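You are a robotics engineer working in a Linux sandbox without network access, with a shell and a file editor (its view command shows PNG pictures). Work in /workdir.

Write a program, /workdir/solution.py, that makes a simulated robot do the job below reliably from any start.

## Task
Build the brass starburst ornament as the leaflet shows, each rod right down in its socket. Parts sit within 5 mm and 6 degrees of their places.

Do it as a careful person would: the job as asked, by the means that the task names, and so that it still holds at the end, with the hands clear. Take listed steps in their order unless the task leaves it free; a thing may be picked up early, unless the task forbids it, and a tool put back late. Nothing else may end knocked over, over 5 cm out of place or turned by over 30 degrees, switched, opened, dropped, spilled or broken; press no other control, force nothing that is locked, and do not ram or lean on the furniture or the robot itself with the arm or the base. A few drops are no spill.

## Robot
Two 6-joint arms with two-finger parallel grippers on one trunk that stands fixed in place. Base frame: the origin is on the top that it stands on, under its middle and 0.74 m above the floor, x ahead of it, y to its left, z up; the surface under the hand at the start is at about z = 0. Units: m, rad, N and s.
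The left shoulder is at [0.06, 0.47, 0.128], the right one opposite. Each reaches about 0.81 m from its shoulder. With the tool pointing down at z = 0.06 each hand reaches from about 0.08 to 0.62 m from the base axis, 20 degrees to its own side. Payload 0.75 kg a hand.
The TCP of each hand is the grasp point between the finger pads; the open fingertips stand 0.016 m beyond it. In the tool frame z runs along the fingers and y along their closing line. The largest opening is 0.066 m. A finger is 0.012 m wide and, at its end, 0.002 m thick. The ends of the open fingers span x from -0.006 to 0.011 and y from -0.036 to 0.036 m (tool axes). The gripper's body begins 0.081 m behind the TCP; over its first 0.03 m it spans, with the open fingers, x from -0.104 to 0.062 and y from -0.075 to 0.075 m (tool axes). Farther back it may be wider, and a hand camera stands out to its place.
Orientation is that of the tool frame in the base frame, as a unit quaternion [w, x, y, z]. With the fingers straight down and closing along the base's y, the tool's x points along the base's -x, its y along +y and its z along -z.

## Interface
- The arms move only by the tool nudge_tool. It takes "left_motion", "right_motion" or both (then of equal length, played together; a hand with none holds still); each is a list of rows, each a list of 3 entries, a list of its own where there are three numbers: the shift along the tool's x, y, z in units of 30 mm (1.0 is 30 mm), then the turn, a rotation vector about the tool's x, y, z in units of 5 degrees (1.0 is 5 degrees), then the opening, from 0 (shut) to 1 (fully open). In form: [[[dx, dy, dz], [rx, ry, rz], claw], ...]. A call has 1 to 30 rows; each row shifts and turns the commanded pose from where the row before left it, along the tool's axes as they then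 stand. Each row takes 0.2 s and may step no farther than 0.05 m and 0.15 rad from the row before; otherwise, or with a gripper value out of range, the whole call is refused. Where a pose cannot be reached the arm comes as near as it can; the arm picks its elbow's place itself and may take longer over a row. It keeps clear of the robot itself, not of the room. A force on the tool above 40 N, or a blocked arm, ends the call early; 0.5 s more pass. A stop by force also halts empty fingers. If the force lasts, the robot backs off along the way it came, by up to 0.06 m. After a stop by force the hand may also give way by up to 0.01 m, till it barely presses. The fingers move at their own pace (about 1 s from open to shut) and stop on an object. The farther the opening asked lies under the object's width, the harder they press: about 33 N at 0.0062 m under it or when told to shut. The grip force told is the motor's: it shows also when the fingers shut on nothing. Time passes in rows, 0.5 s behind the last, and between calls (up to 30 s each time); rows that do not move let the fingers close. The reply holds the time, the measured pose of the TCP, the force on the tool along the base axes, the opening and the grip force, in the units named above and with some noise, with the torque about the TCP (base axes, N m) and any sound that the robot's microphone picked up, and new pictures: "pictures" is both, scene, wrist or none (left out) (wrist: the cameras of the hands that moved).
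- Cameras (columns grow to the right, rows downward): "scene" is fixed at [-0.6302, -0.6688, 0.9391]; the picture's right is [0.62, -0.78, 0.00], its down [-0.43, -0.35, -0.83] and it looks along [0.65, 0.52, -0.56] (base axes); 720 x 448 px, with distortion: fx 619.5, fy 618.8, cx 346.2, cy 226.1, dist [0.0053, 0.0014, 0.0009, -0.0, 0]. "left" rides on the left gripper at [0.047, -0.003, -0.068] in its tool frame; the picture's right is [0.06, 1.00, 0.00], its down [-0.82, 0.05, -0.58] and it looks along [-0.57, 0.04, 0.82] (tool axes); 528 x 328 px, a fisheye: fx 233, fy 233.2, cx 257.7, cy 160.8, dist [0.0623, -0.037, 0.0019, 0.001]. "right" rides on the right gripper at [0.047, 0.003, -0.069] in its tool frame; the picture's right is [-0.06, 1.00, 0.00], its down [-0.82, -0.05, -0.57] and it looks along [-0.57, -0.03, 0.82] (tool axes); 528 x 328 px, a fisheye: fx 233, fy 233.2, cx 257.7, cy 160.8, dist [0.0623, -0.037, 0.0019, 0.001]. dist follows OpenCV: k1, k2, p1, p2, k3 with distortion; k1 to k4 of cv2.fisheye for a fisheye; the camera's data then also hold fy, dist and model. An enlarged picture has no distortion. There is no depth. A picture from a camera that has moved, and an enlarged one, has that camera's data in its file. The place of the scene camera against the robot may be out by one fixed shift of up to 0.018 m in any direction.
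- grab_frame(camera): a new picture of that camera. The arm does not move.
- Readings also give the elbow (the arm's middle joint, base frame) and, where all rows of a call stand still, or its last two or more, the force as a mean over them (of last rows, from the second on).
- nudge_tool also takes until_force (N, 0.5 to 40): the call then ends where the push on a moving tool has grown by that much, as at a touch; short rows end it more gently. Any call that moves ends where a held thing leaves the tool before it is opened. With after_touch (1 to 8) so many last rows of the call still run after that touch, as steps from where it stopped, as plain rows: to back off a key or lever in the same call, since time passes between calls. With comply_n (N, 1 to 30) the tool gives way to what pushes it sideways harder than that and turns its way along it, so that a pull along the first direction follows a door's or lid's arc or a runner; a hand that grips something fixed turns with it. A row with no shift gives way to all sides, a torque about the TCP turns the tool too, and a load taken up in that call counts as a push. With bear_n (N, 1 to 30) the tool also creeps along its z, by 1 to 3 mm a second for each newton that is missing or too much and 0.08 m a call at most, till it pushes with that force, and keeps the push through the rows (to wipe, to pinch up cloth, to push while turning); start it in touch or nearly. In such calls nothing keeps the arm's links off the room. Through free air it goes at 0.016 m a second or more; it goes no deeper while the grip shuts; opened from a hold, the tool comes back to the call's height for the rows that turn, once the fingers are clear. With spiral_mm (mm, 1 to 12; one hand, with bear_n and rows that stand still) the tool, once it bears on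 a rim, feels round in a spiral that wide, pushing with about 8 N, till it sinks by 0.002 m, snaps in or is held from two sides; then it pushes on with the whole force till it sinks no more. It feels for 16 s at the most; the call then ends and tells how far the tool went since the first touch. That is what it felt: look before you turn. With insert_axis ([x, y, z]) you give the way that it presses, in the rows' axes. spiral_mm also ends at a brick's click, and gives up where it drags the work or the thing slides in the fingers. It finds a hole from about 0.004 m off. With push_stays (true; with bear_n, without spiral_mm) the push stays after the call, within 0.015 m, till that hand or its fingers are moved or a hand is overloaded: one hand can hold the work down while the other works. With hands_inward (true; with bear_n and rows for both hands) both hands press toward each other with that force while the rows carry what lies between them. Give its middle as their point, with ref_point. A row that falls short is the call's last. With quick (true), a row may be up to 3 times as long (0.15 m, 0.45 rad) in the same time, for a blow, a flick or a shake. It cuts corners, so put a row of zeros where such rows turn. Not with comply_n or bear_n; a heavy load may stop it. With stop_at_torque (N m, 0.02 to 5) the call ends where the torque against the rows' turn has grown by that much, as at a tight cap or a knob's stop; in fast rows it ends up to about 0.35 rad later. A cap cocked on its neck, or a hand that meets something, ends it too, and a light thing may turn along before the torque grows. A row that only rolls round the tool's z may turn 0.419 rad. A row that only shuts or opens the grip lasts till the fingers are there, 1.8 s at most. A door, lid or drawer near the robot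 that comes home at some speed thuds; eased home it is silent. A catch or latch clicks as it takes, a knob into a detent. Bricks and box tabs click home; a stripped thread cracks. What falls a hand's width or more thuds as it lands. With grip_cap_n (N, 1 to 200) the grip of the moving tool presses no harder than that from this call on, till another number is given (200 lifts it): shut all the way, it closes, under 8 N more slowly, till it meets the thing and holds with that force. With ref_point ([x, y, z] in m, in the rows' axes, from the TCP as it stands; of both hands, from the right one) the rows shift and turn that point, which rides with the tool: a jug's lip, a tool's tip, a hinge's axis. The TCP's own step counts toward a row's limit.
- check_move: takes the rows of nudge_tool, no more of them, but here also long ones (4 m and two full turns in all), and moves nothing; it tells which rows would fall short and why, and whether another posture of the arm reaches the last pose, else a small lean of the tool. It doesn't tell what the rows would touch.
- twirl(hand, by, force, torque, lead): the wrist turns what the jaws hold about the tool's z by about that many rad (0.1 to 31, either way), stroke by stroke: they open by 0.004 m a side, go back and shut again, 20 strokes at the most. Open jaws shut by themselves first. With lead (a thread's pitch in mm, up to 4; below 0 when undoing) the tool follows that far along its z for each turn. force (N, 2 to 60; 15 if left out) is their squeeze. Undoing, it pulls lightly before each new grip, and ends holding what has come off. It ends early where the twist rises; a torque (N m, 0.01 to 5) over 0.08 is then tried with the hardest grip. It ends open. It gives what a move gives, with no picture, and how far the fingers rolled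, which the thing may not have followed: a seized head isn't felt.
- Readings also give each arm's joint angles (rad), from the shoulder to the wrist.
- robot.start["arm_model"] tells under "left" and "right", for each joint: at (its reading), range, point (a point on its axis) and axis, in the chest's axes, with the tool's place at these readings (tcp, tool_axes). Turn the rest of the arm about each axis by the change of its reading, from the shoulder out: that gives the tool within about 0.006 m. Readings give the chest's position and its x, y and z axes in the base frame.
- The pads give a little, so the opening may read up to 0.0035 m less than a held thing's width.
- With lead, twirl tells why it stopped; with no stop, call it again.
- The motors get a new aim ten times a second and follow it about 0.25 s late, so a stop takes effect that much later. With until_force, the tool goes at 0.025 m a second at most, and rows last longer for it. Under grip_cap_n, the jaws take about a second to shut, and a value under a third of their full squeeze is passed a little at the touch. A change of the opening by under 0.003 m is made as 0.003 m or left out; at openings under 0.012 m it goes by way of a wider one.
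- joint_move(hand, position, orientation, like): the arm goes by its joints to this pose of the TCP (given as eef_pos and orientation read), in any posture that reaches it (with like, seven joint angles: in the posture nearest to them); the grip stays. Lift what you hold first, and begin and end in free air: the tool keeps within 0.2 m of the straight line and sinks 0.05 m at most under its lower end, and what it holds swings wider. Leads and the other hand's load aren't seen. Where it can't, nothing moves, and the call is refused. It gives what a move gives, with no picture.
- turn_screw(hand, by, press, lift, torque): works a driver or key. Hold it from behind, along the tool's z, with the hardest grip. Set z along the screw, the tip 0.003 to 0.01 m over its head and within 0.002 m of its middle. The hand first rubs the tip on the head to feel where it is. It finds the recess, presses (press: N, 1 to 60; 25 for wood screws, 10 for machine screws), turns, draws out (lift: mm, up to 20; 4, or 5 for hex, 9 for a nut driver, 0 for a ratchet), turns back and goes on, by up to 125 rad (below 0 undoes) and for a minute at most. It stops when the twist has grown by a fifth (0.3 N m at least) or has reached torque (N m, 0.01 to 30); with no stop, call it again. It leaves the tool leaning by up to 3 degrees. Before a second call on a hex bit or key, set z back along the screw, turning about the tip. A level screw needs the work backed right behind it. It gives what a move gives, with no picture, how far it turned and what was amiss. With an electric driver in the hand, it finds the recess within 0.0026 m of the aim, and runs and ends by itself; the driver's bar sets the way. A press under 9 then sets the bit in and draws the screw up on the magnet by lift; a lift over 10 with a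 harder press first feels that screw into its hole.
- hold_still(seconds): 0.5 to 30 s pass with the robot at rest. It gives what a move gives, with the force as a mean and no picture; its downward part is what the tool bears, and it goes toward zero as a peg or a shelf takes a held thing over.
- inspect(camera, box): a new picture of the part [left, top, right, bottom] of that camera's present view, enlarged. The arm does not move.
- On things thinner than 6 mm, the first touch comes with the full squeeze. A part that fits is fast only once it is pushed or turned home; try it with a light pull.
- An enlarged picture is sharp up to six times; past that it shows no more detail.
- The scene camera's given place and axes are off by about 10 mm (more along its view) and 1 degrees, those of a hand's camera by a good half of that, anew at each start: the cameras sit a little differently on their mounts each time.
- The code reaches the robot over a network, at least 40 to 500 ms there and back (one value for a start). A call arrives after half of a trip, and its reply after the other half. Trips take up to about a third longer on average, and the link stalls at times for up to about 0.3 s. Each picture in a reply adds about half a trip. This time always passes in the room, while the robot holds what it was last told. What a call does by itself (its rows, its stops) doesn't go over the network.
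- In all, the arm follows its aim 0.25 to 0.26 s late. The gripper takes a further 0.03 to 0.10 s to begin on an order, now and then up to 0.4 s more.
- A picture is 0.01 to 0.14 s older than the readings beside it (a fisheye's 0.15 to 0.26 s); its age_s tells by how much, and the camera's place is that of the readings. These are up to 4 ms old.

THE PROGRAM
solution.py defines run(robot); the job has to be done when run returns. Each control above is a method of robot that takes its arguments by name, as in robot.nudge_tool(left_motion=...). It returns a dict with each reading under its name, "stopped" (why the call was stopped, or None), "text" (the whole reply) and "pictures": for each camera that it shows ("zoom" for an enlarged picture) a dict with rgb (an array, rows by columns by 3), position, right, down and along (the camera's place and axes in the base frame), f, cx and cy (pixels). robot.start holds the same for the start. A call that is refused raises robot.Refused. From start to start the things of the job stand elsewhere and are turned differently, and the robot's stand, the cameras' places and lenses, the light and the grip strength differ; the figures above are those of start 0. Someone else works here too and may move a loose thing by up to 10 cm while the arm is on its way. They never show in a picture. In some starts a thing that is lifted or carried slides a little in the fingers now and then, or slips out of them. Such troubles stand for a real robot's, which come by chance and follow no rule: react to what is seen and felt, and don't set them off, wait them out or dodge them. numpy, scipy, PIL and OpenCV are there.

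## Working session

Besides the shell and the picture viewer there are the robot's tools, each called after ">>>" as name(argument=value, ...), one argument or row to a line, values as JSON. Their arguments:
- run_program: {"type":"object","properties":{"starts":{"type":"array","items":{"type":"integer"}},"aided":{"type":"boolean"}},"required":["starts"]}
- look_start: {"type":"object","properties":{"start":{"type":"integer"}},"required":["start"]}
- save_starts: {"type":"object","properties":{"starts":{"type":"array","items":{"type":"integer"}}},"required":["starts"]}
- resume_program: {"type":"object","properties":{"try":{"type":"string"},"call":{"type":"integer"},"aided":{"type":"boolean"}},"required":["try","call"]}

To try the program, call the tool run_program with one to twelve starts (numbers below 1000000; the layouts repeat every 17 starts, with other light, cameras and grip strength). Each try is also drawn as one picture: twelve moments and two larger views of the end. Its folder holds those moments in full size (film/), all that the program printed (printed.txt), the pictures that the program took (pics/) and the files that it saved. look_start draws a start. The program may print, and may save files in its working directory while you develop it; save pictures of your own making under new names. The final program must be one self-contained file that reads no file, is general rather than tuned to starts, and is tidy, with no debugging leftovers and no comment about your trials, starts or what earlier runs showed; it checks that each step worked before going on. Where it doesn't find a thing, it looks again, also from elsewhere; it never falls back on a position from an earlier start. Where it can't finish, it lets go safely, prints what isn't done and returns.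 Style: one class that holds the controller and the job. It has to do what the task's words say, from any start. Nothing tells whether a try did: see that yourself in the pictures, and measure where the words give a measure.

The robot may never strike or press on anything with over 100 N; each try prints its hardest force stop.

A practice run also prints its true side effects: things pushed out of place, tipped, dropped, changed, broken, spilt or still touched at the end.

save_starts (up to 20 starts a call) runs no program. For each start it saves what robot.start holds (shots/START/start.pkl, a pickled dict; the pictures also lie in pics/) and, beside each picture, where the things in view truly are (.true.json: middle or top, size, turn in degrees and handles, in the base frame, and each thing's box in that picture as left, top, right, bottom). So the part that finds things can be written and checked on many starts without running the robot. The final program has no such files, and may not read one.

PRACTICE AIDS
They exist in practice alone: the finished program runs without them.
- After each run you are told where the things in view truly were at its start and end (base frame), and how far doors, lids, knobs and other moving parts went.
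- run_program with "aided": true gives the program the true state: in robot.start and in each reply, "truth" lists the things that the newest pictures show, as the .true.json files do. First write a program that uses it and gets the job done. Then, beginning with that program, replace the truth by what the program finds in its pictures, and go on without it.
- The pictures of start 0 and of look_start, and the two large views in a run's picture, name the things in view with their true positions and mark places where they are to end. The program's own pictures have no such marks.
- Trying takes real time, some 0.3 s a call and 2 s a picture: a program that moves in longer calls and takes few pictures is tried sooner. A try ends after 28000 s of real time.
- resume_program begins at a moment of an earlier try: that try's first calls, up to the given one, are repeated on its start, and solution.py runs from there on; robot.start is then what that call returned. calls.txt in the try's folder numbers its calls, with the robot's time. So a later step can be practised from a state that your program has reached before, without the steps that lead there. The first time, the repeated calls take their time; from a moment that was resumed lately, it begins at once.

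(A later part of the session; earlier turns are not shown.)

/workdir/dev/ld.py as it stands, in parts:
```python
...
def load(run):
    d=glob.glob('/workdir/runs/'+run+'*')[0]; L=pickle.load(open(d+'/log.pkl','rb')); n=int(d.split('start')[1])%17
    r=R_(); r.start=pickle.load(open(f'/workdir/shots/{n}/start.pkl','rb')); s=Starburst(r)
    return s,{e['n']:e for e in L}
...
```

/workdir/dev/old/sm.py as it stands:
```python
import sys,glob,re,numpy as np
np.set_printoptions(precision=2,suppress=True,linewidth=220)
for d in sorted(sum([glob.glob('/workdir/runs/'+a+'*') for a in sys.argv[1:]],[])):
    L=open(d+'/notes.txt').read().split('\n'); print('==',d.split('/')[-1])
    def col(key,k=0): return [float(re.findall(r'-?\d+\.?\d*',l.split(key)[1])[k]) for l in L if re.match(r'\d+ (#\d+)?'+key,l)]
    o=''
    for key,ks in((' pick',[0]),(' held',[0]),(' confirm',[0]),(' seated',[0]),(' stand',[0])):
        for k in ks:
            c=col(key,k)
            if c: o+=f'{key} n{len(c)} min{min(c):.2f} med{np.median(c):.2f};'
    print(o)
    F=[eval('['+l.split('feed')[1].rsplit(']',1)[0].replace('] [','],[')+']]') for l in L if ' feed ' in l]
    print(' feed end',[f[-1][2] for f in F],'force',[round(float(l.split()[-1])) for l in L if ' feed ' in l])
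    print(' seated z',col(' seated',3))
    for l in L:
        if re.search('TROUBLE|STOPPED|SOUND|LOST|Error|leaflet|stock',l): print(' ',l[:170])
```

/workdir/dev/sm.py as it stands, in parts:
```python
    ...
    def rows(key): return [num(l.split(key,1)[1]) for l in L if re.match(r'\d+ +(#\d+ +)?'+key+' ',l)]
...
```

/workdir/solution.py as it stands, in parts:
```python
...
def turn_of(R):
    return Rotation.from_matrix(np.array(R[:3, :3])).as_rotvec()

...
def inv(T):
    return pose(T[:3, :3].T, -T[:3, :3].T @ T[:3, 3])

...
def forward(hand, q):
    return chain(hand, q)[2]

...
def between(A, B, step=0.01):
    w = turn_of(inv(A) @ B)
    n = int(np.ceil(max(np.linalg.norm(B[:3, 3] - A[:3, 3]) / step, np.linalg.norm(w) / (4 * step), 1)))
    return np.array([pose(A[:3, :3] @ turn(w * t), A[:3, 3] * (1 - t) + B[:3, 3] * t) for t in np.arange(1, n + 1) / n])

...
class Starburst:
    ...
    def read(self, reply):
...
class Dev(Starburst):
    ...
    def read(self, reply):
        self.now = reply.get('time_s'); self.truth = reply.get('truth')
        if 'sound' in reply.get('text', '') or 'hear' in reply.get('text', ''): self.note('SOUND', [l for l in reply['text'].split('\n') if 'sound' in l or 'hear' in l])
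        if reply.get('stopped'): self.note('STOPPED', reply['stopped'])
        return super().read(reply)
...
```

>>> run_program(
  starts=[8,11,1,2,5,7],
)

```text
start 8: the program ran to its end; ended at 1413 s after 880 calls; force stops 0; side effects: none; picture: runs/020_start8/film.png
truly, at the start (base frame, m): starburst stand middle [0.22, 0.094, 0.076], turned -132.0 degrees; long gold-tipped rod middle [0.303, 0.346, 0.083], turned -88.0 degrees; black-tipped rod middle [0.241, 0.4, 0.071], turned -88.0 degrees; black-tipped rod middle [0.244, 0.288, 0.071], turned -88.0 degrees; black-tipped rod middle [0.306, 0.234, 0.071], turned -88.0 degrees; black-tipped rod middle [0.22, -0.295, 0.071], turned -97.0 degrees; black-tipped rod middle [0.287, -0.247, 0.071], turned -97.0 degrees; black-tipped rod middle [0.273, -0.358, 0.071], turned -97.0 degrees; short white-tipped rod middle [0.243, 0.344, 0.058], turned -88.0 degrees; short white-tipped rod middle [0.301, 0.402, 0.058], turned -88.0 degrees; short white-tipped rod middle [0.304, 0.29, 0.058], turned -88.0 degrees; short white-tipped rod middle [0.227, -0.239, 0.058], turned -97.0 degrees; short white-tipped rod middle [0.206, -0.406, 0.058], turned -97.0 degrees; short white-tipped rod middle [0.28, -0.302, 0.058], turned -97.0 degrees; oak rod block middle [0.274, 0.317, 0.02], turned -88.0 degrees; starburst leaflet middle [0.47, 0.394, 0.133], turned -93.0 degrees
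truly, at the end (base frame, m): starburst stand middle [0.22, 0.094, 0.076], turned -132.0 degrees; long gold-tipped rod middle [0.222, 0.096, 0.204], turned -69.0 degrees; black-tipped rod middle [0.208, 0.132, 0.182], turned -149.0 degrees; black-tipped rod middle [0.247, 0.124, 0.182], turned -67.0 degrees; black-tipped rod middle [0.181, 0.102, 0.182], turned -176.0 degrees; black-tipped rod middle [0.194, 0.064, 0.182], turned -56.0 degrees; black-tipped rod middle [0.232, 0.056, 0.182], turned -65.0 degrees; black-tipped rod middle [0.26, 0.086, 0.182], turned -59.0 degrees; short white-tipped rod middle [0.176, 0.134, 0.149], turned -107.0 degrees; short white-tipped rod middle [0.277, 0.112, 0.149], turned -63.0 degrees; short white-tipped rod middle [0.233, 0.152, 0.149], turned -48.0 degrees; short white-tipped rod middle [0.208, 0.036, 0.149], turned -130.0 degrees; short white-tipped rod middle [0.164, 0.075, 0.149], turned -100.0 degrees; short white-tipped rod middle [0.265, 0.054, 0.149], turned -107.0 degrees; oak rod block middle [0.246, -0.326, 0.02], turned -97.0 degrees; oak rod block middle [0.274, 0.317, 0.02], turned -88.0 degrees
Setback: the stand is not where it was
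Setback: the rod is not where it was
Setback: the rod is not where it was
Setback: stopped in row 7 (right hand): the held thing left the tool; the commanded pose is now the measured one
Setback: the stand is not where it was
Done: all 13 rods are set.
real 1286 cpu 127

start 11: the program ran to its end; ended at 1244 s after 632 calls; force stops 0; side effects: none; picture: runs/020_start11/film.png
truly, at the start (base frame, m): starburst stand middle [0.131, 0.044, 0.076], turned 4.0 degrees; long gold-tipped rod middle [0.241, 0.355, 0.083], turned -98.0 degrees; black-tipped rod middle [0.19, 0.419, 0.071], turned -98.0 degrees; black-tipped rod middle [0.174, 0.308, 0.071], turned -98.0 degrees; black-tipped rod middle [0.225, 0.244, 0.071], turned -98.0 degrees; black-tipped rod middle [0.168, -0.3, 0.071], turned -66.0 degrees; black-tipped rod middle [0.2, -0.224, 0.071], turned -66.0 degrees; black-tipped rod middle [0.246, -0.326, 0.071], turned -66.0 degrees; short white-tipped rod middle [0.182, 0.363, 0.058], turned -98.0 degrees; short white-tipped rod middle [0.249, 0.41, 0.058], turned -98.0 degrees; short white-tipped rod middle [0.233, 0.299, 0.058], turned -98.0 degrees; short white-tipped rod middle [0.145, -0.249, 0.058], turned -66.0 degrees; short white-tipped rod middle [0.215, -0.402, 0.058], turned -66.0 degrees; short white-tipped rod middle [0.223, -0.275, 0.058], turned -66.0 degrees; starburst leaflet middle [0.434, 0.367, 0.133], turned -88.0 degrees; oak rod block middle [0.208, 0.331, 0.02], turned -98.0 degrees
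truly, at the end (base frame, m): starburst stand middle [0.131, 0.044, 0.076], turned 4.0 degrees; long gold-tipped rod middle [0.13, 0.046, 0.204], turned 4.0 degrees; black-tipped rod middle [0.149, 0.08, 0.182], turned -37.0 degrees; black-tipped rod middle [0.171, 0.047, 0.182], turned -17.0 degrees; black-tipped rod middle [0.109, 0.078, 0.182], turned -110.0 degrees; black-tipped rod middle [0.154, 0.011, 0.182], turned -57.0 degrees; black-tipped rod middle [0.091, 0.042, 0.182], turned 17.0 degrees; black-tipped rod middle [0.114, 0.008, 0.182], turned -29.0 degrees; short white-tipped rod middle [0.127, 0.104, 0.149], turned 161.0 degrees; short white-tipped rod middle [0.078, 0.07, 0.149], turned -126.0 degrees; short white-tipped rod middle [0.18, 0.077, 0.149], turned 166.0 degrees; short white-tipped rod middle [0.135, -0.015, 0.149], turned -122.0 degrees; short white-tipped rod middle [0.082, 0.011, 0.149], turned -58.0 degrees; short white-tipped rod middle [0.184, 0.018, 0.149], turned -66.0 degrees; starburst leaflet middle [0.434, 0.367, 0.133], turned -88.0 degrees; oak rod block middle [0.21, 0.329, 0.02], turned -99.0 degrees
Setback: stopped in row 7 (left hand): the held thing left the tool; the commanded pose is now the measured one
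Setback: the stand is not where it was
Setback: the rod is not where it was
Setback: the rod is not where it was
Setback: the stand is not where it was
Done: all 13 rods are set.
real 1182 cpu 110

start 1: the program ran to its end; ended at 1159 s after 709 calls; force stops 0; side effects: none; picture: runs/020_start1/film.png
truly, at the start (base frame, m): starburst stand middle [0.227, 0.057, 0.076], turned -147.0 degrees; long gold-tipped rod middle [0.394, 0.351, 0.083], turned -99.0 degrees; black-tipped rod middle [0.343, 0.415, 0.071], turned -99.0 degrees; black-tipped rod middle [0.326, 0.305, 0.071], turned -99.0 degrees; black-tipped rod middle [0.377, 0.24, 0.071], turned -99.0 degrees; black-tipped rod middle [0.314, -0.282, 0.071], turned -105.0 degrees; black-tipped rod middle [0.387, -0.244, 0.071], turned -105.0 degrees; black-tipped rod middle [0.357, -0.352, 0.071], turned -105.0 degrees; short white-tipped rod middle [0.335, 0.36, 0.058], turned -99.0 degrees; short white-tipped rod middle [0.403, 0.406, 0.058], turned -99.0 degrees; short white-tipped rod middle [0.385, 0.295, 0.058], turned -99.0 degrees; short white-tipped rod middle [0.329, -0.228, 0.058], turned -105.0 degrees; short white-tipped rod middle [0.285, -0.39, 0.058], turned -105.0 degrees; short white-tipped rod middle [0.372, -0.298, 0.058], turned -105.0 degrees; oak rod block middle [0.36, 0.328, 0.02], turned -99.0 degrees; oak rod block middle [0.336, -0.317, 0.02], turned -105.0 degrees
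truly, at the end (base frame, m): starburst stand middle [0.227, 0.057, 0.076], turned -147.0 degrees; long gold-tipped rod middle [0.227, 0.056, 0.204], turned -82.0 degrees; black-tipped rod middle [0.191, 0.075, 0.182], turned 178.0 degrees; black-tipped rod middle [0.261, 0.079, 0.182], turned -130.0 degrees; black-tipped rod middle [0.225, 0.097, 0.182], turned -165.0 degrees; black-tipped rod middle [0.194, 0.035, 0.182], turned -69.0 degrees; black-tipped rod middle [0.229, 0.017, 0.182], turned -85.0 degrees; black-tipped rod middle [0.263, 0.038, 0.182], turned -52.0 degrees; short white-tipped rod middle [0.195, 0.107, 0.149], turned -141.0 degrees; short white-tipped rod middle [0.255, 0.11, 0.149], turned -63.0 degrees; short white-tipped rod middle [0.287, 0.06, 0.149], turned -70.0 degrees; short white-tipped rod middle [0.26, 0.007, 0.149], turned -128.0 degrees; short white-tipped rod middle [0.168, 0.054, 0.149], turned 52.0 degrees; short white-tipped rod middle [0.2, 0.004, 0.149], turned -18.0 degrees; oak rod block middle [0.336, -0.317, 0.02], turned -105.0 degrees; oak rod block middle [0.36, 0.328, 0.02], turned -99.0 degrees
Setback: the rod would not go in as it was held
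Setback: the stand is not where it was
Setback: the rod is not where it was
Setback: the rod is not where it was
Setback: the stand is not where it was
Done: all 13 rods are set.
real 1137 cpu 115

start 2: the program ran to its end; ended at 1155 s after 632 calls; force stops 0; side effects: none; picture: runs/020_start2/film.png
truly, at the start (base frame, m): starburst stand middle [0.173, 0.061, 0.076], turned -97.0 degrees; long gold-tipped rod middle [0.267, 0.359, 0.083], turned -85.0 degrees; black-tipped rod middle [0.202, 0.409, 0.071], turned -85.0 degrees; black-tipped rod middle [0.213, 0.298, 0.071], turned -85.0 degrees; black-tipped rod middle [0.278, 0.248, 0.071], turned -85.0 degrees; black-tipped rod middle [0.23, -0.314, 0.071], turned -102.0 degrees; black-tipped rod middle [0.3, -0.272, 0.071], turned -102.0 degrees; black-tipped rod middle [0.277, -0.382, 0.071], turned -102.0 degrees; short white-tipped rod middle [0.207, 0.354, 0.058], turned -85.0 degrees; short white-tipped rod middle [0.262, 0.415, 0.058], turned -85.0 degrees; short white-tipped rod middle [0.273, 0.304, 0.058], turned -85.0 degrees; short white-tipped rod middle [0.241, -0.26, 0.058], turned -102.0 degrees; short white-tipped rod middle [0.288, -0.327, 0.058], turned -102.0 degrees; starburst leaflet middle [0.476, 0.362, 0.133], turned -101.0 degrees; oak rod block middle [0.24, 0.329, 0.02], turned -85.0 degrees; oak rod block middle [0.253, -0.348, 0.02], turned -102.0 degrees
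truly, at the end (base frame, m): starburst stand middle [0.173, 0.061, 0.076], turned -96.0 degrees; long gold-tipped rod middle [0.174, 0.062, 0.204], turned 0.0 degrees; black-tipped rod middle [0.14, 0.085, 0.182], turned 18.0 degrees; black-tipped rod middle [0.209, 0.078, 0.182], turned 165.0 degrees; black-tipped rod middle [0.177, 0.101, 0.182], turned -64.0 degrees; black-tipped rod middle [0.205, 0.038, 0.182], turned -40.0 degrees; black-tipped rod middle [0.136, 0.045, 0.182], turned -81.0 degrees; black-tipped rod middle [0.168, 0.021, 0.182], turned -60.0 degrees; short white-tipped rod middle [0.149, 0.116, 0.149], turned -160.0 degrees; short white-tipped rod middle [0.114, 0.067, 0.149], turned -19.0 degrees; short white-tipped rod middle [0.209, 0.109, 0.149], turned -51.0 degrees; short white-tipped rod middle [0.138, 0.013, 0.149], turned -27.0 degrees; short white-tipped rod middle [0.232, 0.055, 0.149], turned -151.0 degrees; short white-tipped rod middle [0.197, 0.007, 0.149], turned -118.0 degrees; oak rod block middle [0.24, 0.329, 0.02], turned -85.0 degrees; oak rod block middle [0.253, -0.348, 0.02], turned -102.0 degrees
Setback: the stand is not where it was
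Setback: the rod is not where it was
Setback: the rod is not where it was
Setback: the stand is not where it was
Done: all 13 rods are set.
real 1094 cpu 108

start 5: the program ran to its end; ended at 1130 s after 658 calls; force stops 0; side effects: none; picture: runs/020_start5/film.png
truly, at the start (base frame, m): starburst stand middle [0.267, -0.055, 0.076], turned 58.0 degrees; long gold-tipped rod middle [0.369, 0.312, 0.083], turned -95.0 degrees; black-tipped rod middle [0.315, 0.373, 0.071], turned -95.0 degrees; black-tipped rod middle [0.304, 0.262, 0.071], turned -95.0 degrees; black-tipped rod middle [0.359, 0.2, 0.071], turned -95.0 degrees; black-tipped rod middle [0.286, -0.364, 0.071], turned -90.0 degrees; black-tipped rod middle [0.346, -0.308, 0.071], turned -90.0 degrees; black-tipped rod middle [0.347, -0.42, 0.071], turned -90.0 degrees; short white-tipped rod middle [0.309, 0.318, 0.058], turned -95.0 degrees; short white-tipped rod middle [0.374, 0.368, 0.058], turned -95.0 degrees; short white-tipped rod middle [0.364, 0.256, 0.058], turned -95.0 degrees; short white-tipped rod middle [0.286, -0.308, 0.058], turned -90.0 degrees; short white-tipped rod middle [0.287, -0.476, 0.058], turned -90.0 degrees; short white-tipped rod middle [0.346, -0.364, 0.058], turned -90.0 degrees; oak rod block middle [0.337, 0.287, 0.02], turned -95.0 degrees; oak rod block middle [0.316, -0.392, 0.02], turned -90.0 degrees
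truly, at the end (base frame, m): starburst stand middle [0.267, -0.055, 0.076], turned 58.0 degrees; long gold-tipped rod middle [0.268, -0.056, 0.204], turned 174.0 degrees; black-tipped rod middle [0.249, -0.02, 0.182], turned -120.0 degrees; black-tipped rod middle [0.227, -0.055, 0.182], turned -98.0 degrees; black-tipped rod middle [0.288, -0.021, 0.182], turned -65.0 degrees; black-tipped rod middle [0.287, -0.09, 0.182], turned -70.0 degrees; black-tipped rod middle [0.246, -0.089, 0.182], turned -51.0 degrees; black-tipped rod middle [0.307, -0.056, 0.182], turned -98.0 degrees; short white-tipped rod middle [0.217, -0.024, 0.149], turned -158.0 degrees; short white-tipped rod middle [0.32, -0.027, 0.149], turned -75.0 degrees; short white-tipped rod middle [0.269, 0.004, 0.149], turned -61.0 degrees; short white-tipped rod middle [0.265, -0.115, 0.149], turned -162.0 degrees; short white-tipped rod middle [0.215, -0.083, 0.149], turned 39.0 degrees; short white-tipped rod middle [0.318, -0.086, 0.149], turned -48.0 degrees; oak rod block middle [0.337, 0.279, 0.02], turned -96.0 degrees; oak rod block middle [0.316, -0.392, 0.02], turned -90.0 degrees
Setback: the stand is not where it was
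Setback: the rod is not where it was
Setback: the stand is not where it was
Done: all 13 rods are set.
real 1083 cpu 120

start 7: the program ran to its end; ended at 1280 s after 644 calls; force stops 0; side effects: none; picture: runs/020_start7/film.png
truly, at the start (base frame, m): starburst stand middle [0.163, -0.003, 0.076], turned -44.0 degrees; long gold-tipped rod middle [0.348, 0.365, 0.083], turned -93.0 degrees; black-tipped rod middle [0.291, 0.424, 0.071], turned -93.0 degrees; black-tipped rod middle [0.285, 0.312, 0.071], turned -93.0 degrees; black-tipped rod middle [0.342, 0.253, 0.071], turned -93.0 degrees; black-tipped rod middle [0.248, -0.278, 0.071], turned -91.0 degrees; black-tipped rod middle [0.309, -0.223, 0.071], turned -91.0 degrees; black-tipped rod middle [0.308, -0.335, 0.071], turned -91.0 degrees; short white-tipped rod middle [0.288, 0.368, 0.058], turned -93.0 degrees; short white-tipped rod middle [0.351, 0.42, 0.058], turned -93.0 degrees; short white-tipped rod middle [0.345, 0.309, 0.058], turned -93.0 degrees; short white-tipped rod middle [0.249, -0.222, 0.058], turned -91.0 degrees; short white-tipped rod middle [0.247, -0.39, 0.058], turned -91.0 degrees; short white-tipped rod middle [0.308, -0.279, 0.058], turned -91.0 degrees; oak rod block middle [0.278, -0.306, 0.02], turned -91.0 degrees; oak rod block middle [0.316, 0.338, 0.02], turned -93.0 degrees
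truly, at the end (base frame, m): starburst stand middle [0.163, -0.003, 0.076], turned -44.0 degrees; long gold-tipped rod middle [0.163, -0.001, 0.204], turned -104.0 degrees; black-tipped rod middle [0.201, 0.009, 0.182], turned -106.0 degrees; black-tipped rod middle [0.134, 0.025, 0.182], turned -100.0 degrees; black-tipped rod middle [0.173, 0.036, 0.182], turned -95.0 degrees; black-tipped rod middle [0.192, -0.031, 0.182], turned -19.0 degrees; black-tipped rod middle [0.124, -0.014, 0.182], turned -91.0 degrees; black-tipped rod middle [0.153, -0.042, 0.182], turned -58.0 degrees; short white-tipped rod middle [0.105, 0.011, 0.149], turned 141.0 degrees; short white-tipped rod middle [0.204, 0.04, 0.149], turned -116.0 degrees; short white-tipped rod middle [0.147, 0.054, 0.149], turned 71.0 degrees; short white-tipped rod middle [0.122, -0.047, 0.149], turned -30.0 degrees; short white-tipped rod middle [0.221, -0.018, 0.149], turned -80.0 degrees; short white-tipped rod middle [0.18, -0.06, 0.149], turned -125.0 degrees; oak rod block middle [0.278, -0.306, 0.02], turned -91.0 degrees; oak rod block middle [0.316, 0.338, 0.02], turned -93.0 degrees
Setback: the stand is not where it was
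Setback: the rod is not where it was
Setback: the rod is not where it was
Setback: the stand is not where it was
Done: all 13 rods are set.
real 1121 cpu 98
```

```bash
cd /workdir/dev; python3 sm.py 020 | cut -c1-220; grep -h " mount \|JUMP\|MEDDLE" ../runs/020_*/notes.txt | cut -c1-170
```

```text
== 020_start1
 pick n30 min0.25 med0.84; held n34 min0.23 med0.52; confirm n20 min0.64 med0.85; stand n69 min0.08 med0.77; inserts 23 feeds 13 / 17
 end z [-21.0, -22.1, -21.8, -22.1, -22.2, -22.2, -21.1, -21.3, -22.3, -22.2, -22.7, -22.2, -21.8] F [5, 4, 1, 7, 2, 6, 2, 0, 7, 4, 9, 4, 5] off max 1.24
 release min score 0.6 lift [0, 1, 0, 1, 0, 1, 0, 0, 1, 2, -1, 1, 2]
  204  LAY left [  5.63 -58.  ] [0.19 0.16 0.01] [-1.    0.   -0.03] [0.08 0.09 0.05] 0.0317 0.11
  232  TROUBLE the rod would not go in as it was held
  242  REVIEW [] [] [[], [], [], [], [], [], [], [], [], [], [], [], []]
  292  TROUBLE the stand is not where it was
  372  TROUBLE the rod is not where it was
  384  REVIEW [0, 2] [] [[-1.0, -4.0], [], [-4.0, 0.0], [], [], [], [], [], [], [], [], [], []]
  512  TROUBLE the rod is not where it was
  546  REVIEW [0, 2, 3, 4] [] [[-1.0, -1.0, -4.0, -2.0, -2.0], [], [-0.0, -1.0, 0.0, -1.0], [-1.0, 0.0], [-1.0, -2.0, -1.0, -2.0, -1.0], [-0.0], [], [], [], [], [], [], []]
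  918  TROUBLE the stand is not where it was
  948  REVIEW [0, 1, 2, 3, 4, 5, 6, 10, 11] [] [[-0.0, -0.0, -1.0], [0.0, 1.0, -0.0], [-3.0, 0.0], [-2.0, -1.0, -1.0], [-1.0, -4.0], [-1.0, 4.0], [-1.0, -1.0, -2.0], [], [], [], [0.0, 0.0], [-0.0, 1.0],
  1152  REVIEW [0, 1, 2, 3, 4, 5, 6, 7, 8, 9, 10, 11, 12] [] [[-0.0, -3.0, -2.0, -2.0, -0.0], [-1.0, -0.0, -3.0, -1.0, 0.0], [-3.0, -1.0, 6.0, 3.0], [-2.0, -0.0, 1.0, -2.0, -1.0], [0.0, -1.0, -1.0, 1.0]
  ['0.57'] ['bbbgwww', 'bbbwww', 'bbwww', 'bbbwww']
== 020_start11
 pick n30 min0.42 med0.88; held n26 min0.12 med0.46; confirm n13 min0.58 med0.81; stand n56 min0.22 med0.72; inserts 15 feeds 13 / 13
 end z [-22.9, -22.6, -22.7, -21.5, -22.1, -21.4, -22.2, -22.1, -22.0, -20.9, -22.0, -21.1, -22.2] F [4, 4, 6, 6, 2, 0, 2, 4, 8, 5, 10, 5, 3] off max 0.58
 release min score 0.6 lift [0, 0, -1, 0, 0, 0, 1, 1, 0, 1, 0, 1, 1]
  202  STOPPED stopped in row 7 (left hand): the held thing left the tool; the commanded pose is now the measured one
  202  TROUBLE stopped in row 7 (left hand): the held thing left the tool; the commanded pose is now the measured one
  203 #18 LOST [0.25 0.35 0.14] 0.0
  216  REVIEW [] [] [[], [], [], [], [], [], [], [], [], [], [], [], []]
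  268  TROUBLE the stand is not where it was
  391  TROUBLE the rod is not where it was
  410  REVIEW [0, 1] [] [[-4.0, -2.0], [-3.0, -0.0], [], [], [], [], [], [], [], [], [], [], []]
  558  TROUBLE the rod is not where it was
  608  REVIEW [0, 1, 2, 3] [] [[-1.0, 0.0, -1.0, -0.0, -1.0], [-2.0, -3.0], [-1.0, 0.0, -0.0, -1.0], [-0.0, 0.0, -1.0], [], [], [], [], [], [], [], [], []]
  920  TROUBLE the stand is not where it was
  976  REVIEW [0, 1, 2, 3, 4, 5, 6, 10, 11] [] [[-3.0, -2.0, -2.0, -2.0], [-1.0, -0.0], [-2.0, -1.0, -0.0, -0.0, -2.0], [7.0, -1.0, -1.0, -2.0, -0.0], [-0.0, -1.0, -1.0], [-1.0, -2.0, -2.0], [0.0, -1.0,
  1235  REVIEW [0, 1, 2, 3, 4, 5, 6, 7, 8, 9, 10, 11, 12] [] [[1.0, -1.0, -2.0, -3.0], [-3.0, -0.0, -3.0], [-2.0, -1.0, 4.0], [-0.0, 5.0, -3.0, -1.0], [-0.0, -1.0, 6.0, -1.0], [-1.0, -2.0, -2.0], [-0.0,
  ['0.39'] ['bbbgwww', 'bbbwww', 'bbwww', 'bbbwww']
== 020_start2
 pick n29 min0.29 med0.88; held n27 min0.17 med0.50; confirm n14 min0.56 med0.81; stand n62 min0.17 med0.74; inserts 16 feeds 13 / 14
 end z [-22.6, -22.2, -21.7, -21.8, -21.8, -22.5, -21.4, -22.3, -21.8, -21.8, -21.9, -23.1, -21.4] F [3, 5, 3, 5, 2, 3, 1, 4, 5, 3, 8, 2, 5] off max 0.54
 release min score 0.1 lift [1, 0, 0, 0, 0, 0, 0, 1, 0, 2, 0, 0, 2]
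  202  TROUBLE the stand is not where it was
  317  TROUBLE the rod is not where it was
  354  REVIEW [0, 3] [] [[-2.0, -2.0, -3.0, -2.0, -1.0], [], [], [-1.0, 2.0, 1.0, -1.0, -1.0], [], [], [], [15.0], [], [], [], [], []]
  471  TROUBLE the rod is not where it was
  505  REVIEW [0, 1, 2, 3] [] [[-2.0, -2.0, -1.0, -1.0, -2.0], [-1.0, -1.0, -1.0], [-1.0, -0.0, -1.0], [-2.0, 1.0, -1.0, -0.0], [2.0], [], [], [], [], [], [], [], [-1.0]]
  841  REVIEW [0, 1, 2, 3, 4, 5, 6, 10, 12] [] [[-1.0, -0.0, -4.0, 0.0], [-0.0, -1.0, -1.0, -1.0], [0.0, -0.0], [-1.0, 0.0, -1.0], [-2.0, 0.0, -0.0, -1.0], [-3.0, -0.0, -1.0], [3.0, -3.0], [], [], [], [
  870  TROUBLE the stand is not where it was
  905  REVIEW [0, 1, 2, 3, 4, 5, 6, 10, 12] [] [[-4.0, -1.0, 0.0], [0.0, 0.0], [-2.0, -0.0], [-3.0, -3.0], [-1.0, -1.0], [-1.0, -1.0], [-1.0, -0.0], [], [], [], [0.0, 2.0], [], [2.0, -1.0]]
  1140  REVIEW [0, 1, 2, 3, 4, 5, 6, 7, 8, 9, 10, 11, 12] [] [[-2.0, 1.0, -2.0, -3.0, -1.0], [-1.0, -0.0, -2.0], [-1.0, -1.0, -1.0, -1.0, -2.0], [-2.0, -1.0, 0.0], [-0.0, -2.0, 1.0, -3.0], [-0.0, -2.0, 
  ['0.45'] ['bbbgwww', 'bbbwww', 'bbwww', 'bbbwww']
== 020_start5
 pick n27 min0.65 med0.88; held n28 min-0.04 med0.52; confirm n14 min0.76 med0.86; stand n54 min0.16 med0.75; inserts 16 feeds 13 / 14
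 end z [-21.4, -22.9, -21.8, -21.7, -22.6, -22.2, -22.3, -21.5, -21.8, -21.7, -21.8, -21.2, -21.6] F [3, 3, 0, 5, 3, 4, 3, 4, 6, 7, 3, 3, 7] off max 0.6
 release min score 0.22 lift [1, -1, 0, 0, 0, 0, 0, 2, 1, 0, 1, 2, 1]
  202  TROUBLE the stand is not where it was
  254  REVIEW [0] [] [[-1.0, 1.0], [], [], [], [], [], [], [], [], [], [], [], []]
  330  TROUBLE the rod is not where it was
  347  REVIEW [0, 4] [] [[-0.0, 0.0, -2.0], [], [], [], [0.0, 1.0], [], [], [], [], [], [], [], []]
  871  TROUBLE the stand is not where it was
  923  REVIEW [0, 1, 2, 3, 4, 5, 6, 11, 12] [] [[0.0, 1.0, -1.0, -0.0, -1.0], [-0.0, -1.0, -1.0, -1.0, -2.0], [-3.0, -2.0], [-0.0, 1.0, -2.0, -2.0, -4.0], [-1.0, -1.0, -2.0], [-1.0, -0.0, -1.0, -1.0, -1
  1117  REVIEW [0, 1, 2, 3, 4, 5, 6, 7, 8, 9, 10, 11, 12] [] [[-0.0, -1.0, -2.0, -3.0], [-0.0, -1.0, -3.0], [-2.0, 1.0, -2.0], [5.0, 1.0, -2.0], [-0.0, -2.0], [-1.0, -1.0, -0.0], [-1.0, -0.0, -0.0], [1.
  ['0.54'] ['bbgwww', 'bbbwww', 'bbbwww', 'bwww', 'bbbwww']
== 020_start7
 pick n28 min0.52 med0.90; held n32 min0.19 med0.49; confirm n19 min0.62 med0.79; stand n63 min0.20 med0.76; inserts 21 feeds 13 / 15
 end z [-22.1, -22.0, -21.4, -21.7, -21.5, -22.1, -22.0, -22.0, -22.4, -21.5, -22.6, -21.9, -22.1] F [4, 6, 5, 6, 7, 7, 4, 4, 5, 8, 2, 5, 3] off max 1.13
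 release min score 0.61 lift [0, 0, 1, -1, 0, 0, 0, 2, -1, 2, -1, 0, 1]
  222  TROUBLE the stand is not where it was
  403  TROUBLE the rod is not where it was
  417  REVIEW [0, 1] [] [[-0.0, -4.0], [-4.0, 1.0], [], [], [], [], [], [], [], [], [], [], []]
  562  TROUBLE the rod is not where it was
  591  REVIEW [0, 1, 2, 3] [] [[-1.0, -1.0, -3.0], [-0.0, -0.0, 0.0], [-1.0, -2.0], [-0.0, -1.0, 3.0], [], [], [], [], [], [], [], [], []]
  925  TROUBLE the stand is not where it was
  978  REVIEW [0, 1, 2, 3, 4, 5, 6, 10, 12] [] [[-2.0, -2.0, 0.0], [-1.0, -0.0, -1.0, -3.0], [0.0, -0.0, -1.0, -1.0, -1.0], [-3.0, 0.0], [-0.0, -3.0, -3.0, -0.0], [-1.0, 0.0, -2.0, -0.0], [-0.0, 0.0, -1
  1265  REVIEW [0, 1, 2, 3, 4, 5, 6, 7, 8, 9, 10, 11, 12] [] [[-3.0, 0.0, -4.0, -1.0], [-4.0, -1.0, 0.0, -4.0], [8.0, -0.0, -4.0], [1.0, 0.0, 0.0, 2.0], [-0.0, -0.0, -2.0, -1.0], [-1.0, 0.0, -1.0], [-1.
  ['0.43'] ['bbbgwww', 'bbbwww', 'bbwww', 'bbbwww']
== 020_start8
 pick n31 min0.26 med0.85; held n36 min0.12 med0.47; confirm n23 min0.53 med0.81; stand n80 min0.27 med0.74; inserts 25 feeds 13 / 20
 end z [-22.8, -21.8, -22.2, -22.1, -22.1, -22.1, -21.2, -22.0, -22.0, -21.6, -22.6, -21.1, -21.8] F [3, 4, 10, 7, 3, 1, 0, 1, 6, 4, 7, 4, 10] off max 2.44
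 release min score 0.58 lift [-1, 0, 0, 0, -1, 1, 0, 1, 1, 1, 0, 2, 1]
  212  TROUBLE the stand is not where it was
  257  REVIEW [0] [] [[-4.0, -1.0], [], [], [], [], [], [], [], [], [], [], [], []]
  407  TROUBLE the rod is not where it was
  429  REVIEW [0, 3, 4] [] [[0.0, -1.0], [], [], [6.0, -1.0, -2.0], [-2.0, -2.0, 0.0], [], [], [], [], [], [], [], []]
  511  TROUBLE the rod is not where it was
  539  REVIEW [0, 2, 3, 4] [] [[-1.0, -1.0, -2.0], [], [-1.0, 0.0], [-1.0, 0.0], [0.0, -3.0, 0.0], [], [], [], [], [], [], [], []]
  584  STOPPED stopped in row 7 (right hand): the held thing left the tool; the commanded pose is now the measured one
  584  TROUBLE stopped in row 7 (right hand): the held thing left the tool; the commanded pose is now the measured one
  586 #85 LOST [ 0.28 -0.35  0.12] 0.0
  628  REVIEW [0, 2, 3, 4] [] [[-1.0, -0.0, -2.0, 1.0, -0.0], [], [-1.0, 0.0, -0.0], [-1.0, 0.0, 0.0], [0.0, -3.0, -0.0, -2.0], [13.0], [], [], [], [], [], [], []]
  983  TROUBLE the stand is not where it was
  1019  REVIEW [0, 1, 2, 3, 4, 5, 6, 10, 11] [] [[-1.0, -1.0, -1.0], [-1.0, -0.0, -0.0, -3.0], [-2.0, -3.0, 1.0, -1.0], [-1.0, -1.0, 0.0, 2.0], [0.0, -0.0, -0.0, -2.0], [-0.0, -2.0, -1.0], [0.0, -2.0, -
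  1402  REVIEW [0, 1, 2, 3, 4, 5, 6, 7, 8, 9, 10, 11, 12] [] [[-0.0, 2.0, -0.0, -3.0, 0.0], [-1.0, -5.0, 0.0], [-1.0, 1.0, 0.0, -0.0], [3.0, -1.0, -2.0], [-1.0, 4.0, -1.0, -0.0, -1.0], [-0.0, -2.0, -1.0
  ['0.44'] ['bbgwww', 'bbbwww', 'bbbwww', 'bwww', 'bbbwww']
17  mount left 1.0 1.0 [ 49.25   0.08 -66.61] [ 49.33  -0.22 -66.49] [0.2, 0.3, 1.0]
31  mount right 0.99 0.99 [ 45.66   5.53 -69.67] [ 45.64   5.52 -69.66] [0.3, 0.4, 1.0]
204  MEDDLE stand [ 35.15 -60.53]
362  MEDDLE block left [40.84 43.96]
362  MEDDLE block right [59.38  8.63]
587  MEDDLE stand [  9.1  -11.92]
596  JUMP [-10.43   3.02   2.71   9.35   0.58  10.4 ]
914  MEDDLE stand [-8.68 49.24]
20  mount left 0.91 0.9 [ 48.77  -5.64 -69.83] [ 48.82  -5.74 -69.27] [0.2, 0.3, 0.4, 0.9]
37  mount right 0.87 0.87 [ 45.93   4.69 -67.09] [ 45.82   4.69 -67.09] [0.3, 0.4, 0.5, 0.6, 0.8, 0.9]
203  MEDDLE stand [61.27 33.86]
376  MEDDLE block left [55.76 22.16]
376  MEDDLE block right [ 34.94 -48.77]
650  MEDDLE stand [ 7.63 12.91]
659  JUMP [-10.58  -3.09  -3.52  12.31  -1.5   -8.69]
911  MEDDLE stand [ 48.95 -10.18]
18  mount left 0.96 0.96 [ 48.25  -4.95 -62.2 ] [ 48.3   -4.65 -62.38] [0.2, 0.3, 0.4, 0.9, 1.0]
34  mount right 1.0 1.0 [ 48.39   6.15 -66.44] [ 48.78   5.74 -66.44] [0.8, 1.0]
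192  MEDDLE stand [-61.56  33.32]
299  MEDDLE block left [ 3.12 59.92]
299  MEDDLE block right [52.37 29.27]
546  MEDDLE stand [ -0.12 -15.  ]
556  JUMP [-4.46  1.31 -1.59 -1.13  9.49 10.14]
864  MEDDLE stand [-0.88 49.99]
16  mount left 0.95 0.95 [ 49.34  -7.17 -69.43] [ 49.62  -7.6  -69.26] [0.2, 0.3, 0.9]
30  mount right 1.0 1.0 [ 50.99   1.36 -68.42] [ 50.85   0.59 -68.43] [0.9, 1.0]
194  MEDDLE stand [-69.84  -4.79]
317  MEDDLE block left [-41.89 -42.95]
317  MEDDLE block right [-10.35  59.1 ]
644  MEDDLE stand [-6.87 13.34]
654  JUMP [ -3.92   0.76  -3.12  -9.75  -5.77 -11.84]
861  MEDDLE stand [20.87 45.44]
22  mount left 0.98 0.98 [ 36.8   -4.61 -62.89] [ 36.73  -4.73 -63.05] [0.2, 0.3, 0.4, 0.5, 0.9, 1.0]
40  mount right 1.0 1.0 [ 48.16   6.4  -64.81] [ 48.14   6.23 -64.39] [0.9, 1.0]
212  MEDDLE stand [64.76 26.57]
392  MEDDLE block left [59.28 -9.24]
392  MEDDLE block right [ 6.82 59.61]
636  MEDDLE stand [ 4.01 14.45]
644  JUMP [-11.96   4.1    2.11   7.07 -10.65 -10.23]
920  MEDDLE stand [ 48.96 -10.13]
18  mount left 0.74 0.74 [ 46.71  -5.35 -73.36] [ 46.78  -5.81 -73.56] [0.3, 0.4, 0.7]
33  mount right 0.9 0.92 [ 42.8   -0.63 -71.03] [ 42.89  -0.1  -71.33] [0.3, 0.4, 0.9]
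205  MEDDLE stand [63.99 28.38]
336  MEDDLE block left [ 40.16 -44.58]
336  MEDDLE block right [ 34.99 -48.74]
586  MEDDLE stand [ 10.77 -10.44]
594  JUMP [-9.69  4.35  0.5  11.38  1.23  9.01]
976  MEDDLE stand [-33.19 -37.39]
```

```bash
cd /workdir/dev; head -16 ../runs/019_start11/notes.txt | cut -c1-150; echo; head -14 ../runs/020_start11/notes.txt | cut -c1-150; sed -n 10,32p ../runs/019_start11/calls.txt | tr '\n' ';'
```

```text
5  mount left 0.91 [ 48.46  -5.65 -69.25]
7  mount right 0.94 [ 45.92   4.78 -66.85]
7  candidate [0.16 0.06 0.1 ]
13 #1 first 0.78
16 #2 stand left 0.77 [-5.22 -1.06  1.12] [-1.08  0.18 -0.24]
31 #3 stand left 0.77 [ 3.93 -1.92 -0.41] [ 0.16 -0.24 -0.12]
43 #4 stand left 0.71 [-2.17  1.63 -1.93] [-0.21  0.19 -0.17]
51 #5 stand left 0.24 [-19.36  -4.68  12.06] [-0.67  2.6  -2.26]
67 #6 leaflet left 0.39 [0.4  0.37 0.13] -96.0
67 #7 leaflet left 0.39 [0.4  0.37 0.13] -96.0
78 #8 spot left b0.75@0.170,0.304 b0.69@0.220,0.238 w0.97@0.179,0.359 w0.98@0.247,0.405 w1.00@0.229,0.294
85 #9 spot left g0.93@0.237,0.349 b0.92@0.187,0.414 b0.96@0.169,0.304 b0.84@0.219,0.239 w1.00@0.227,0.293 w0.99@0.177,0.358 w0.98@0.245,0.403
85  stock left ['white', 'white', 'white', 'black', 'gold', 'black', 'black']
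97 #10 stand right 0.33 [ 24.8  -13.45   3.21] [ 0.44 -1.67 -6.93]
109 #11 stand right 0.31 [  6.88 -31.25   2.06] [-1.71  1.2  -1.25]
123 #12 stand right 0.32 [15.92 -7.54 26.38] [-0.59 -0.27 -1.43]

20  mount left 0.91 0.9 [ 48.77  -5.64 -69.83] [ 48.82  -5.74 -69.27] [0.2, 0.3, 0.4, 0.9]
37  mount right 0.87 0.87 [ 45.93   4.69 -67.09] [ 45.82   4.69 -67.09] [0.3, 0.4, 0.5, 0.6, 0.8, 0.9]
37  candidate [0.16 0.06 0.1 ]
43 #1 first 0.77
46 #2 stand left 0.73 [-2.34  0.52  0.14] [ 0.07  0.48 -0.01]
60 #3 stand left 0.76 [ 0.73 -2.77 -0.19] [-0.8   0.23 -0.49]
73 #4 stand left 0.75 [-2.5   0.32 -2.11] [-0.1  -0.05 -0.28]
83 #5 stand left 0.72 [ 1.21  0.07 -0.27] [ 0.65  0.49 -0.24]
98 #6 leaflet left 0.39 [0.4  0.37 0.13] -90.0
98 #7 leaflet left 0.39 [0.4  0.37 0.13] -90.0
108 #8 spot left b0.71@0.171,0.306 b0.70@0.222,0.241 b0.94@0.186,0.416 w1.00@0.246,0.408 w1.00@0.230,0.297 w0.94@0.179,0.361
116 #9 spot left g0.96@0.239,0.354 b0.96@0.171,0.307 b0.93@0.187,0.417 b0.89@0.223,0.243 w1.00@0.230,0.297 w1.00@0.178,0.360 w0.94@0.247,0.408
116  stock left ['white', 'white', 'white', 'black', 'gold', 'black', 'black']
127 #10 stand right 0.74 [-8.78 -9.95 10.53] [0.64 5.25 0.36]
10 12.9 s nudge_tool;11 13.2 s inspect;12 16.5 s nudge_tool;13 16.8 s inspect;14 24.5 s nudge_tool;15 31.1 s nudge_tool;16 31.5 s inspect;17 38.7 s nudge_tool;18 43.3 s nudge_tool;19 43.7 s inspect;20 50.9 s nudge_tool;21 51.2 s inspect;22 58.9 s nudge_tool;23 63.6 s nudge_tool;24 64.0 s grab_frame;25 67.0 s nudge_tool;26 67.3 s grab_frame;27 77.8 s nudge_tool;28 78.2 s inspect;29 85.2 s nudge_tool;30 85.5 s inspect;31 92.5 s nudge_tool;32 96.8 s nudge_tool;
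```

```bash
cd /workdir/dev; cat > rep.py <<'EOF'
exec(open('ld.py').read())
M=pickle.load(open('/workdir/runs/019_start11/moves.pkl','rb'))
i=[k for k,m in enumerate(M) if 50<m[0]<51.5][0]
hand=M[i][1]; last=forward(hand,M[i-1][3][-1]); rows=[]
print(M[i-1][0],M[i][0],M[i][5],len(M[i][3]))
for goal in forward(hand,M[i][3]):
    for T in between(last,goal,.033):
        st=inv(last)@T; rows.append([(st[:3,3]/.03).tolist(),(np.degrees(turn_of(st))/5).tolist(),0.05/0.066]); last=T
print(len(rows))
open('../solution.py','w').write(f'''
import cv2, numpy as np
ROWS={rows!r}
def run(robot):
    for k in range(0,len(ROWS),3):
        r=robot.nudge_tool(left_motion=ROWS[k:k+3],pictures="scene")
        print(k,r["time_s"],np.round(r["left_eef_pos"],3),np.round(r["left_force"]),[(t["middle"]) for t in r["truth"] if "stand" in t["name"]])
''')
EOF
python3 rep.py
```

```text
43.3 50.9 [ 0.2 -1.9  0.2] 30
30
```

>>> resume_program(
  try="019_start11",
  call=19,
  aided=true,
)

```text
start 11: the program crashed; ended at 46 s after 1 calls; force stops 0; side effects: none; picture: runs/021_start11/film.png
truly, at the start (base frame, m): starburst stand middle [0.131, 0.044, 0.076], turned 4.0 degrees; long gold-tipped rod middle [0.241, 0.355, 0.083], turned -98.0 degrees; black-tipped rod middle [0.19, 0.419, 0.071], turned -98.0 degrees; black-tipped rod middle [0.174, 0.308, 0.071], turned -98.0 degrees; black-tipped rod middle [0.225, 0.244, 0.071], turned -98.0 degrees; black-tipped rod middle [0.168, -0.3, 0.071], turned -66.0 degrees; black-tipped rod middle [0.2, -0.224, 0.071], turned -66.0 degrees; black-tipped rod middle [0.246, -0.326, 0.071], turned -66.0 degrees; short white-tipped rod middle [0.182, 0.363, 0.058], turned -98.0 degrees; short white-tipped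 rod middle [0.249, 0.41, 0.058], turned -98.0 degrees; short white-tipped rod middle [0.233, 0.299, 0.058], turned -98.0 degrees; short white-tipped rod middle [0.145, -0.249, 0.058], turned -66.0 degrees; short white-tipped rod middle [0.215, -0.402, 0.058], turned -66.0 degrees; short white-tipped rod middle [0.223, -0.275, 0.058], turned -66.0 degrees; starburst leaflet middle [0.434, 0.367, 0.133], turned -88.0 degrees; oak rod block middle [0.208, 0.331, 0.02], turned -98.0 degrees
truly, at the end (base frame, m): starburst stand middle [0.131, 0.044, 0.076], turned 4.0 degrees; long gold-tipped rod middle [0.241, 0.355, 0.083], turned -98.0 degrees; black-tipped rod middle [0.19, 0.419, 0.071], turned -98.0 degrees; black-tipped rod middle [0.174, 0.308, 0.071], turned -98.0 degrees; black-tipped rod middle [0.225, 0.244, 0.071], turned -98.0 degrees; black-tipped rod middle [0.168, -0.3, 0.071], turned -66.0 degrees; black-tipped rod middle [0.2, -0.224, 0.071], turned -66.0 degrees; black-tipped rod middle [0.246, -0.326, 0.071], turned -66.0 degrees; short white-tipped rod middle [0.182, 0.363, 0.058], turned -98.0 degrees; short white-tipped rod middle [0.249, 0.41, 0.058], turned -98.0 degrees; short white-tipped rod middle [0.233, 0.299, 0.058], turned -98.0 degrees; short white-tipped rod middle [0.145, -0.249, 0.058], turned -66.0 degrees; short white-tipped rod middle [0.215, -0.402, 0.058], turned -66.0 degrees; short white-tipped rod middle [0.223, -0.275, 0.058], turned -66.0 degrees; oak rod block middle [0.207, -0.313, 0.02], turned -66.0 degrees; oak rod block middle [0.208, 0.331, 0.02], turned -98.0 degrees
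Traceback (most recent call last):
  File "solution.py", line 7, in run
    print(k,r["time_s"],np.round(r["left_eef_pos"],3),np.round(r["left_force"]),[(t["middle"]) for t in r["truth"] if "stand" in t["name"]])
                                                                                  ~^^^^^^^^^^
KeyError: 'middle'
```

```bash
cd /workdir/dev; sed -i 's/\[(t\["middle"\]) for t in/[list(t.values())[1:3] for t in/' rep.py; python3 rep.py; python3 -c "
import json;print(json.load(open('/workdir/shots/11/pics/000_scene.true.json'))[0])" 2>&1 | tail -1 | cut -c1-400
```

```text
43.3 50.9 [ 0.2 -1.9  0.2] 30
30
KeyError: 0
```

>>> resume_program(
  try="019_start11",
  call=19,
  aided=true,
)

```text
start 11: the program ran to its end; ended at 61 s after 10 calls; force stops 0; side effects: none; picture: runs/022_start11/film.png
truly, at the start (base frame, m): starburst stand middle [0.131, 0.044, 0.076], turned 4.0 degrees; long gold-tipped rod middle [0.241, 0.355, 0.083], turned -98.0 degrees; black-tipped rod middle [0.19, 0.419, 0.071], turned -98.0 degrees; black-tipped rod middle [0.174, 0.308, 0.071], turned -98.0 degrees; black-tipped rod middle [0.225, 0.244, 0.071], turned -98.0 degrees; black-tipped rod middle [0.168, -0.3, 0.071], turned -66.0 degrees; black-tipped rod middle [0.2, -0.224, 0.071], turned -66.0 degrees; black-tipped rod middle [0.246, -0.326, 0.071], turned -66.0 degrees; short white-tipped rod middle [0.182, 0.363, 0.058], turned -98.0 degrees; short white-tipped rod middle [0.249, 0.41, 0.058], turned -98.0 degrees; short white-tipped rod middle [0.233, 0.299, 0.058], turned -98.0 degrees; short white-tipped rod middle [0.145, -0.249, 0.058], turned -66.0 degrees; short white-tipped rod middle [0.215, -0.402, 0.058], turned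 -66.0 degrees; short white-tipped rod middle [0.223, -0.275, 0.058], turned -66.0 degrees; starburst leaflet middle [0.434, 0.367, 0.133], turned -88.0 degrees; oak rod block middle [0.208, 0.331, 0.02], turned -98.0 degrees
truly, at the end (base frame, m): starburst stand middle [0.183, 0.021, 0.076], turned 3.0 degrees; long gold-tipped rod middle [0.241, 0.355, 0.083], turned -98.0 degrees; black-tipped rod middle [0.19, 0.419, 0.071], turned -98.0 degrees; black-tipped rod middle [0.174, 0.308, 0.071], turned -98.0 degrees; black-tipped rod middle [0.225, 0.244, 0.071], turned -98.0 degrees; black-tipped rod middle [0.168, -0.3, 0.071], turned -66.0 degrees; black-tipped rod middle [0.2, -0.224, 0.071], turned -66.0 degrees; black-tipped rod middle [0.246, -0.326, 0.071], turned -66.0 degrees; short white-tipped rod middle [0.182, 0.363, 0.058], turned -98.0 degrees; short white-tipped rod middle [0.249, 0.41, 0.058], turned -98.0 degrees; short white-tipped rod middle [0.233, 0.299, 0.058], turned -98.0 degrees; short white-tipped rod middle [0.145, -0.249, 0.058], turned -66.0 degrees; short white-tipped rod middle [0.215, -0.402, 0.058], turned -66.0 degrees; short white-tipped rod middle [0.223, -0.275, 0.058], turned -66.0 degrees; oak rod block middle [0.207, -0.313, 0.02], turned -66.0 degrees; oak rod block middle [0.208, 0.331, 0.02], turned -98.0 degrees
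0 45.4 [0.044 0.1   0.237] [ 0.  0. -2.] [[[0.131, 0.044, 0.076], [0.12, 0.12, 0.151]]]
3 47.0 [0.061 0.104 0.232] [-0.  0. -1.] [[[0.131, 0.044, 0.076], [0.12, 0.12, 0.151]]]
6 48.6 [0.075 0.107 0.228] [-0. -0. -1.] [[[0.183, 0.021, 0.076], [0.12, 0.12, 0.151]]]
9 50.2 [0.09  0.11  0.226] [-0. -0. -2.] [[[0.183, 0.021, 0.076], [0.12, 0.12, 0.151]]]
12 51.8 [0.102 0.111 0.228] [ 0. -0. -2.] [[[0.183, 0.021, 0.076], [0.12, 0.12, 0.151]]]
15 53.6 [0.116 0.111 0.232] [-0. -2. -1.] [[[0.183, 0.021, 0.076], [0.12, 0.12, 0.151]]]
18 55.3 [0.128 0.111 0.238] [-0. -0. -1.] [[[0.183, 0.021, 0.076], [0.12, 0.12, 0.151]]]
21 56.9 [0.142 0.11  0.247] [ 0. -1. -1.] [[[0.183, 0.021, 0.076], [0.12, 0.12, 0.151]]]
24 58.5 [0.158 0.11  0.256] [-0. -0. -1.] [[[0.183, 0.021, 0.076], [0.12, 0.12, 0.151]]]
27 60.2 [0.168 0.11  0.266] [-2.  0. -1.] [[[0.183, 0.021, 0.076], [0.12, 0.12, 0.151]]]
```

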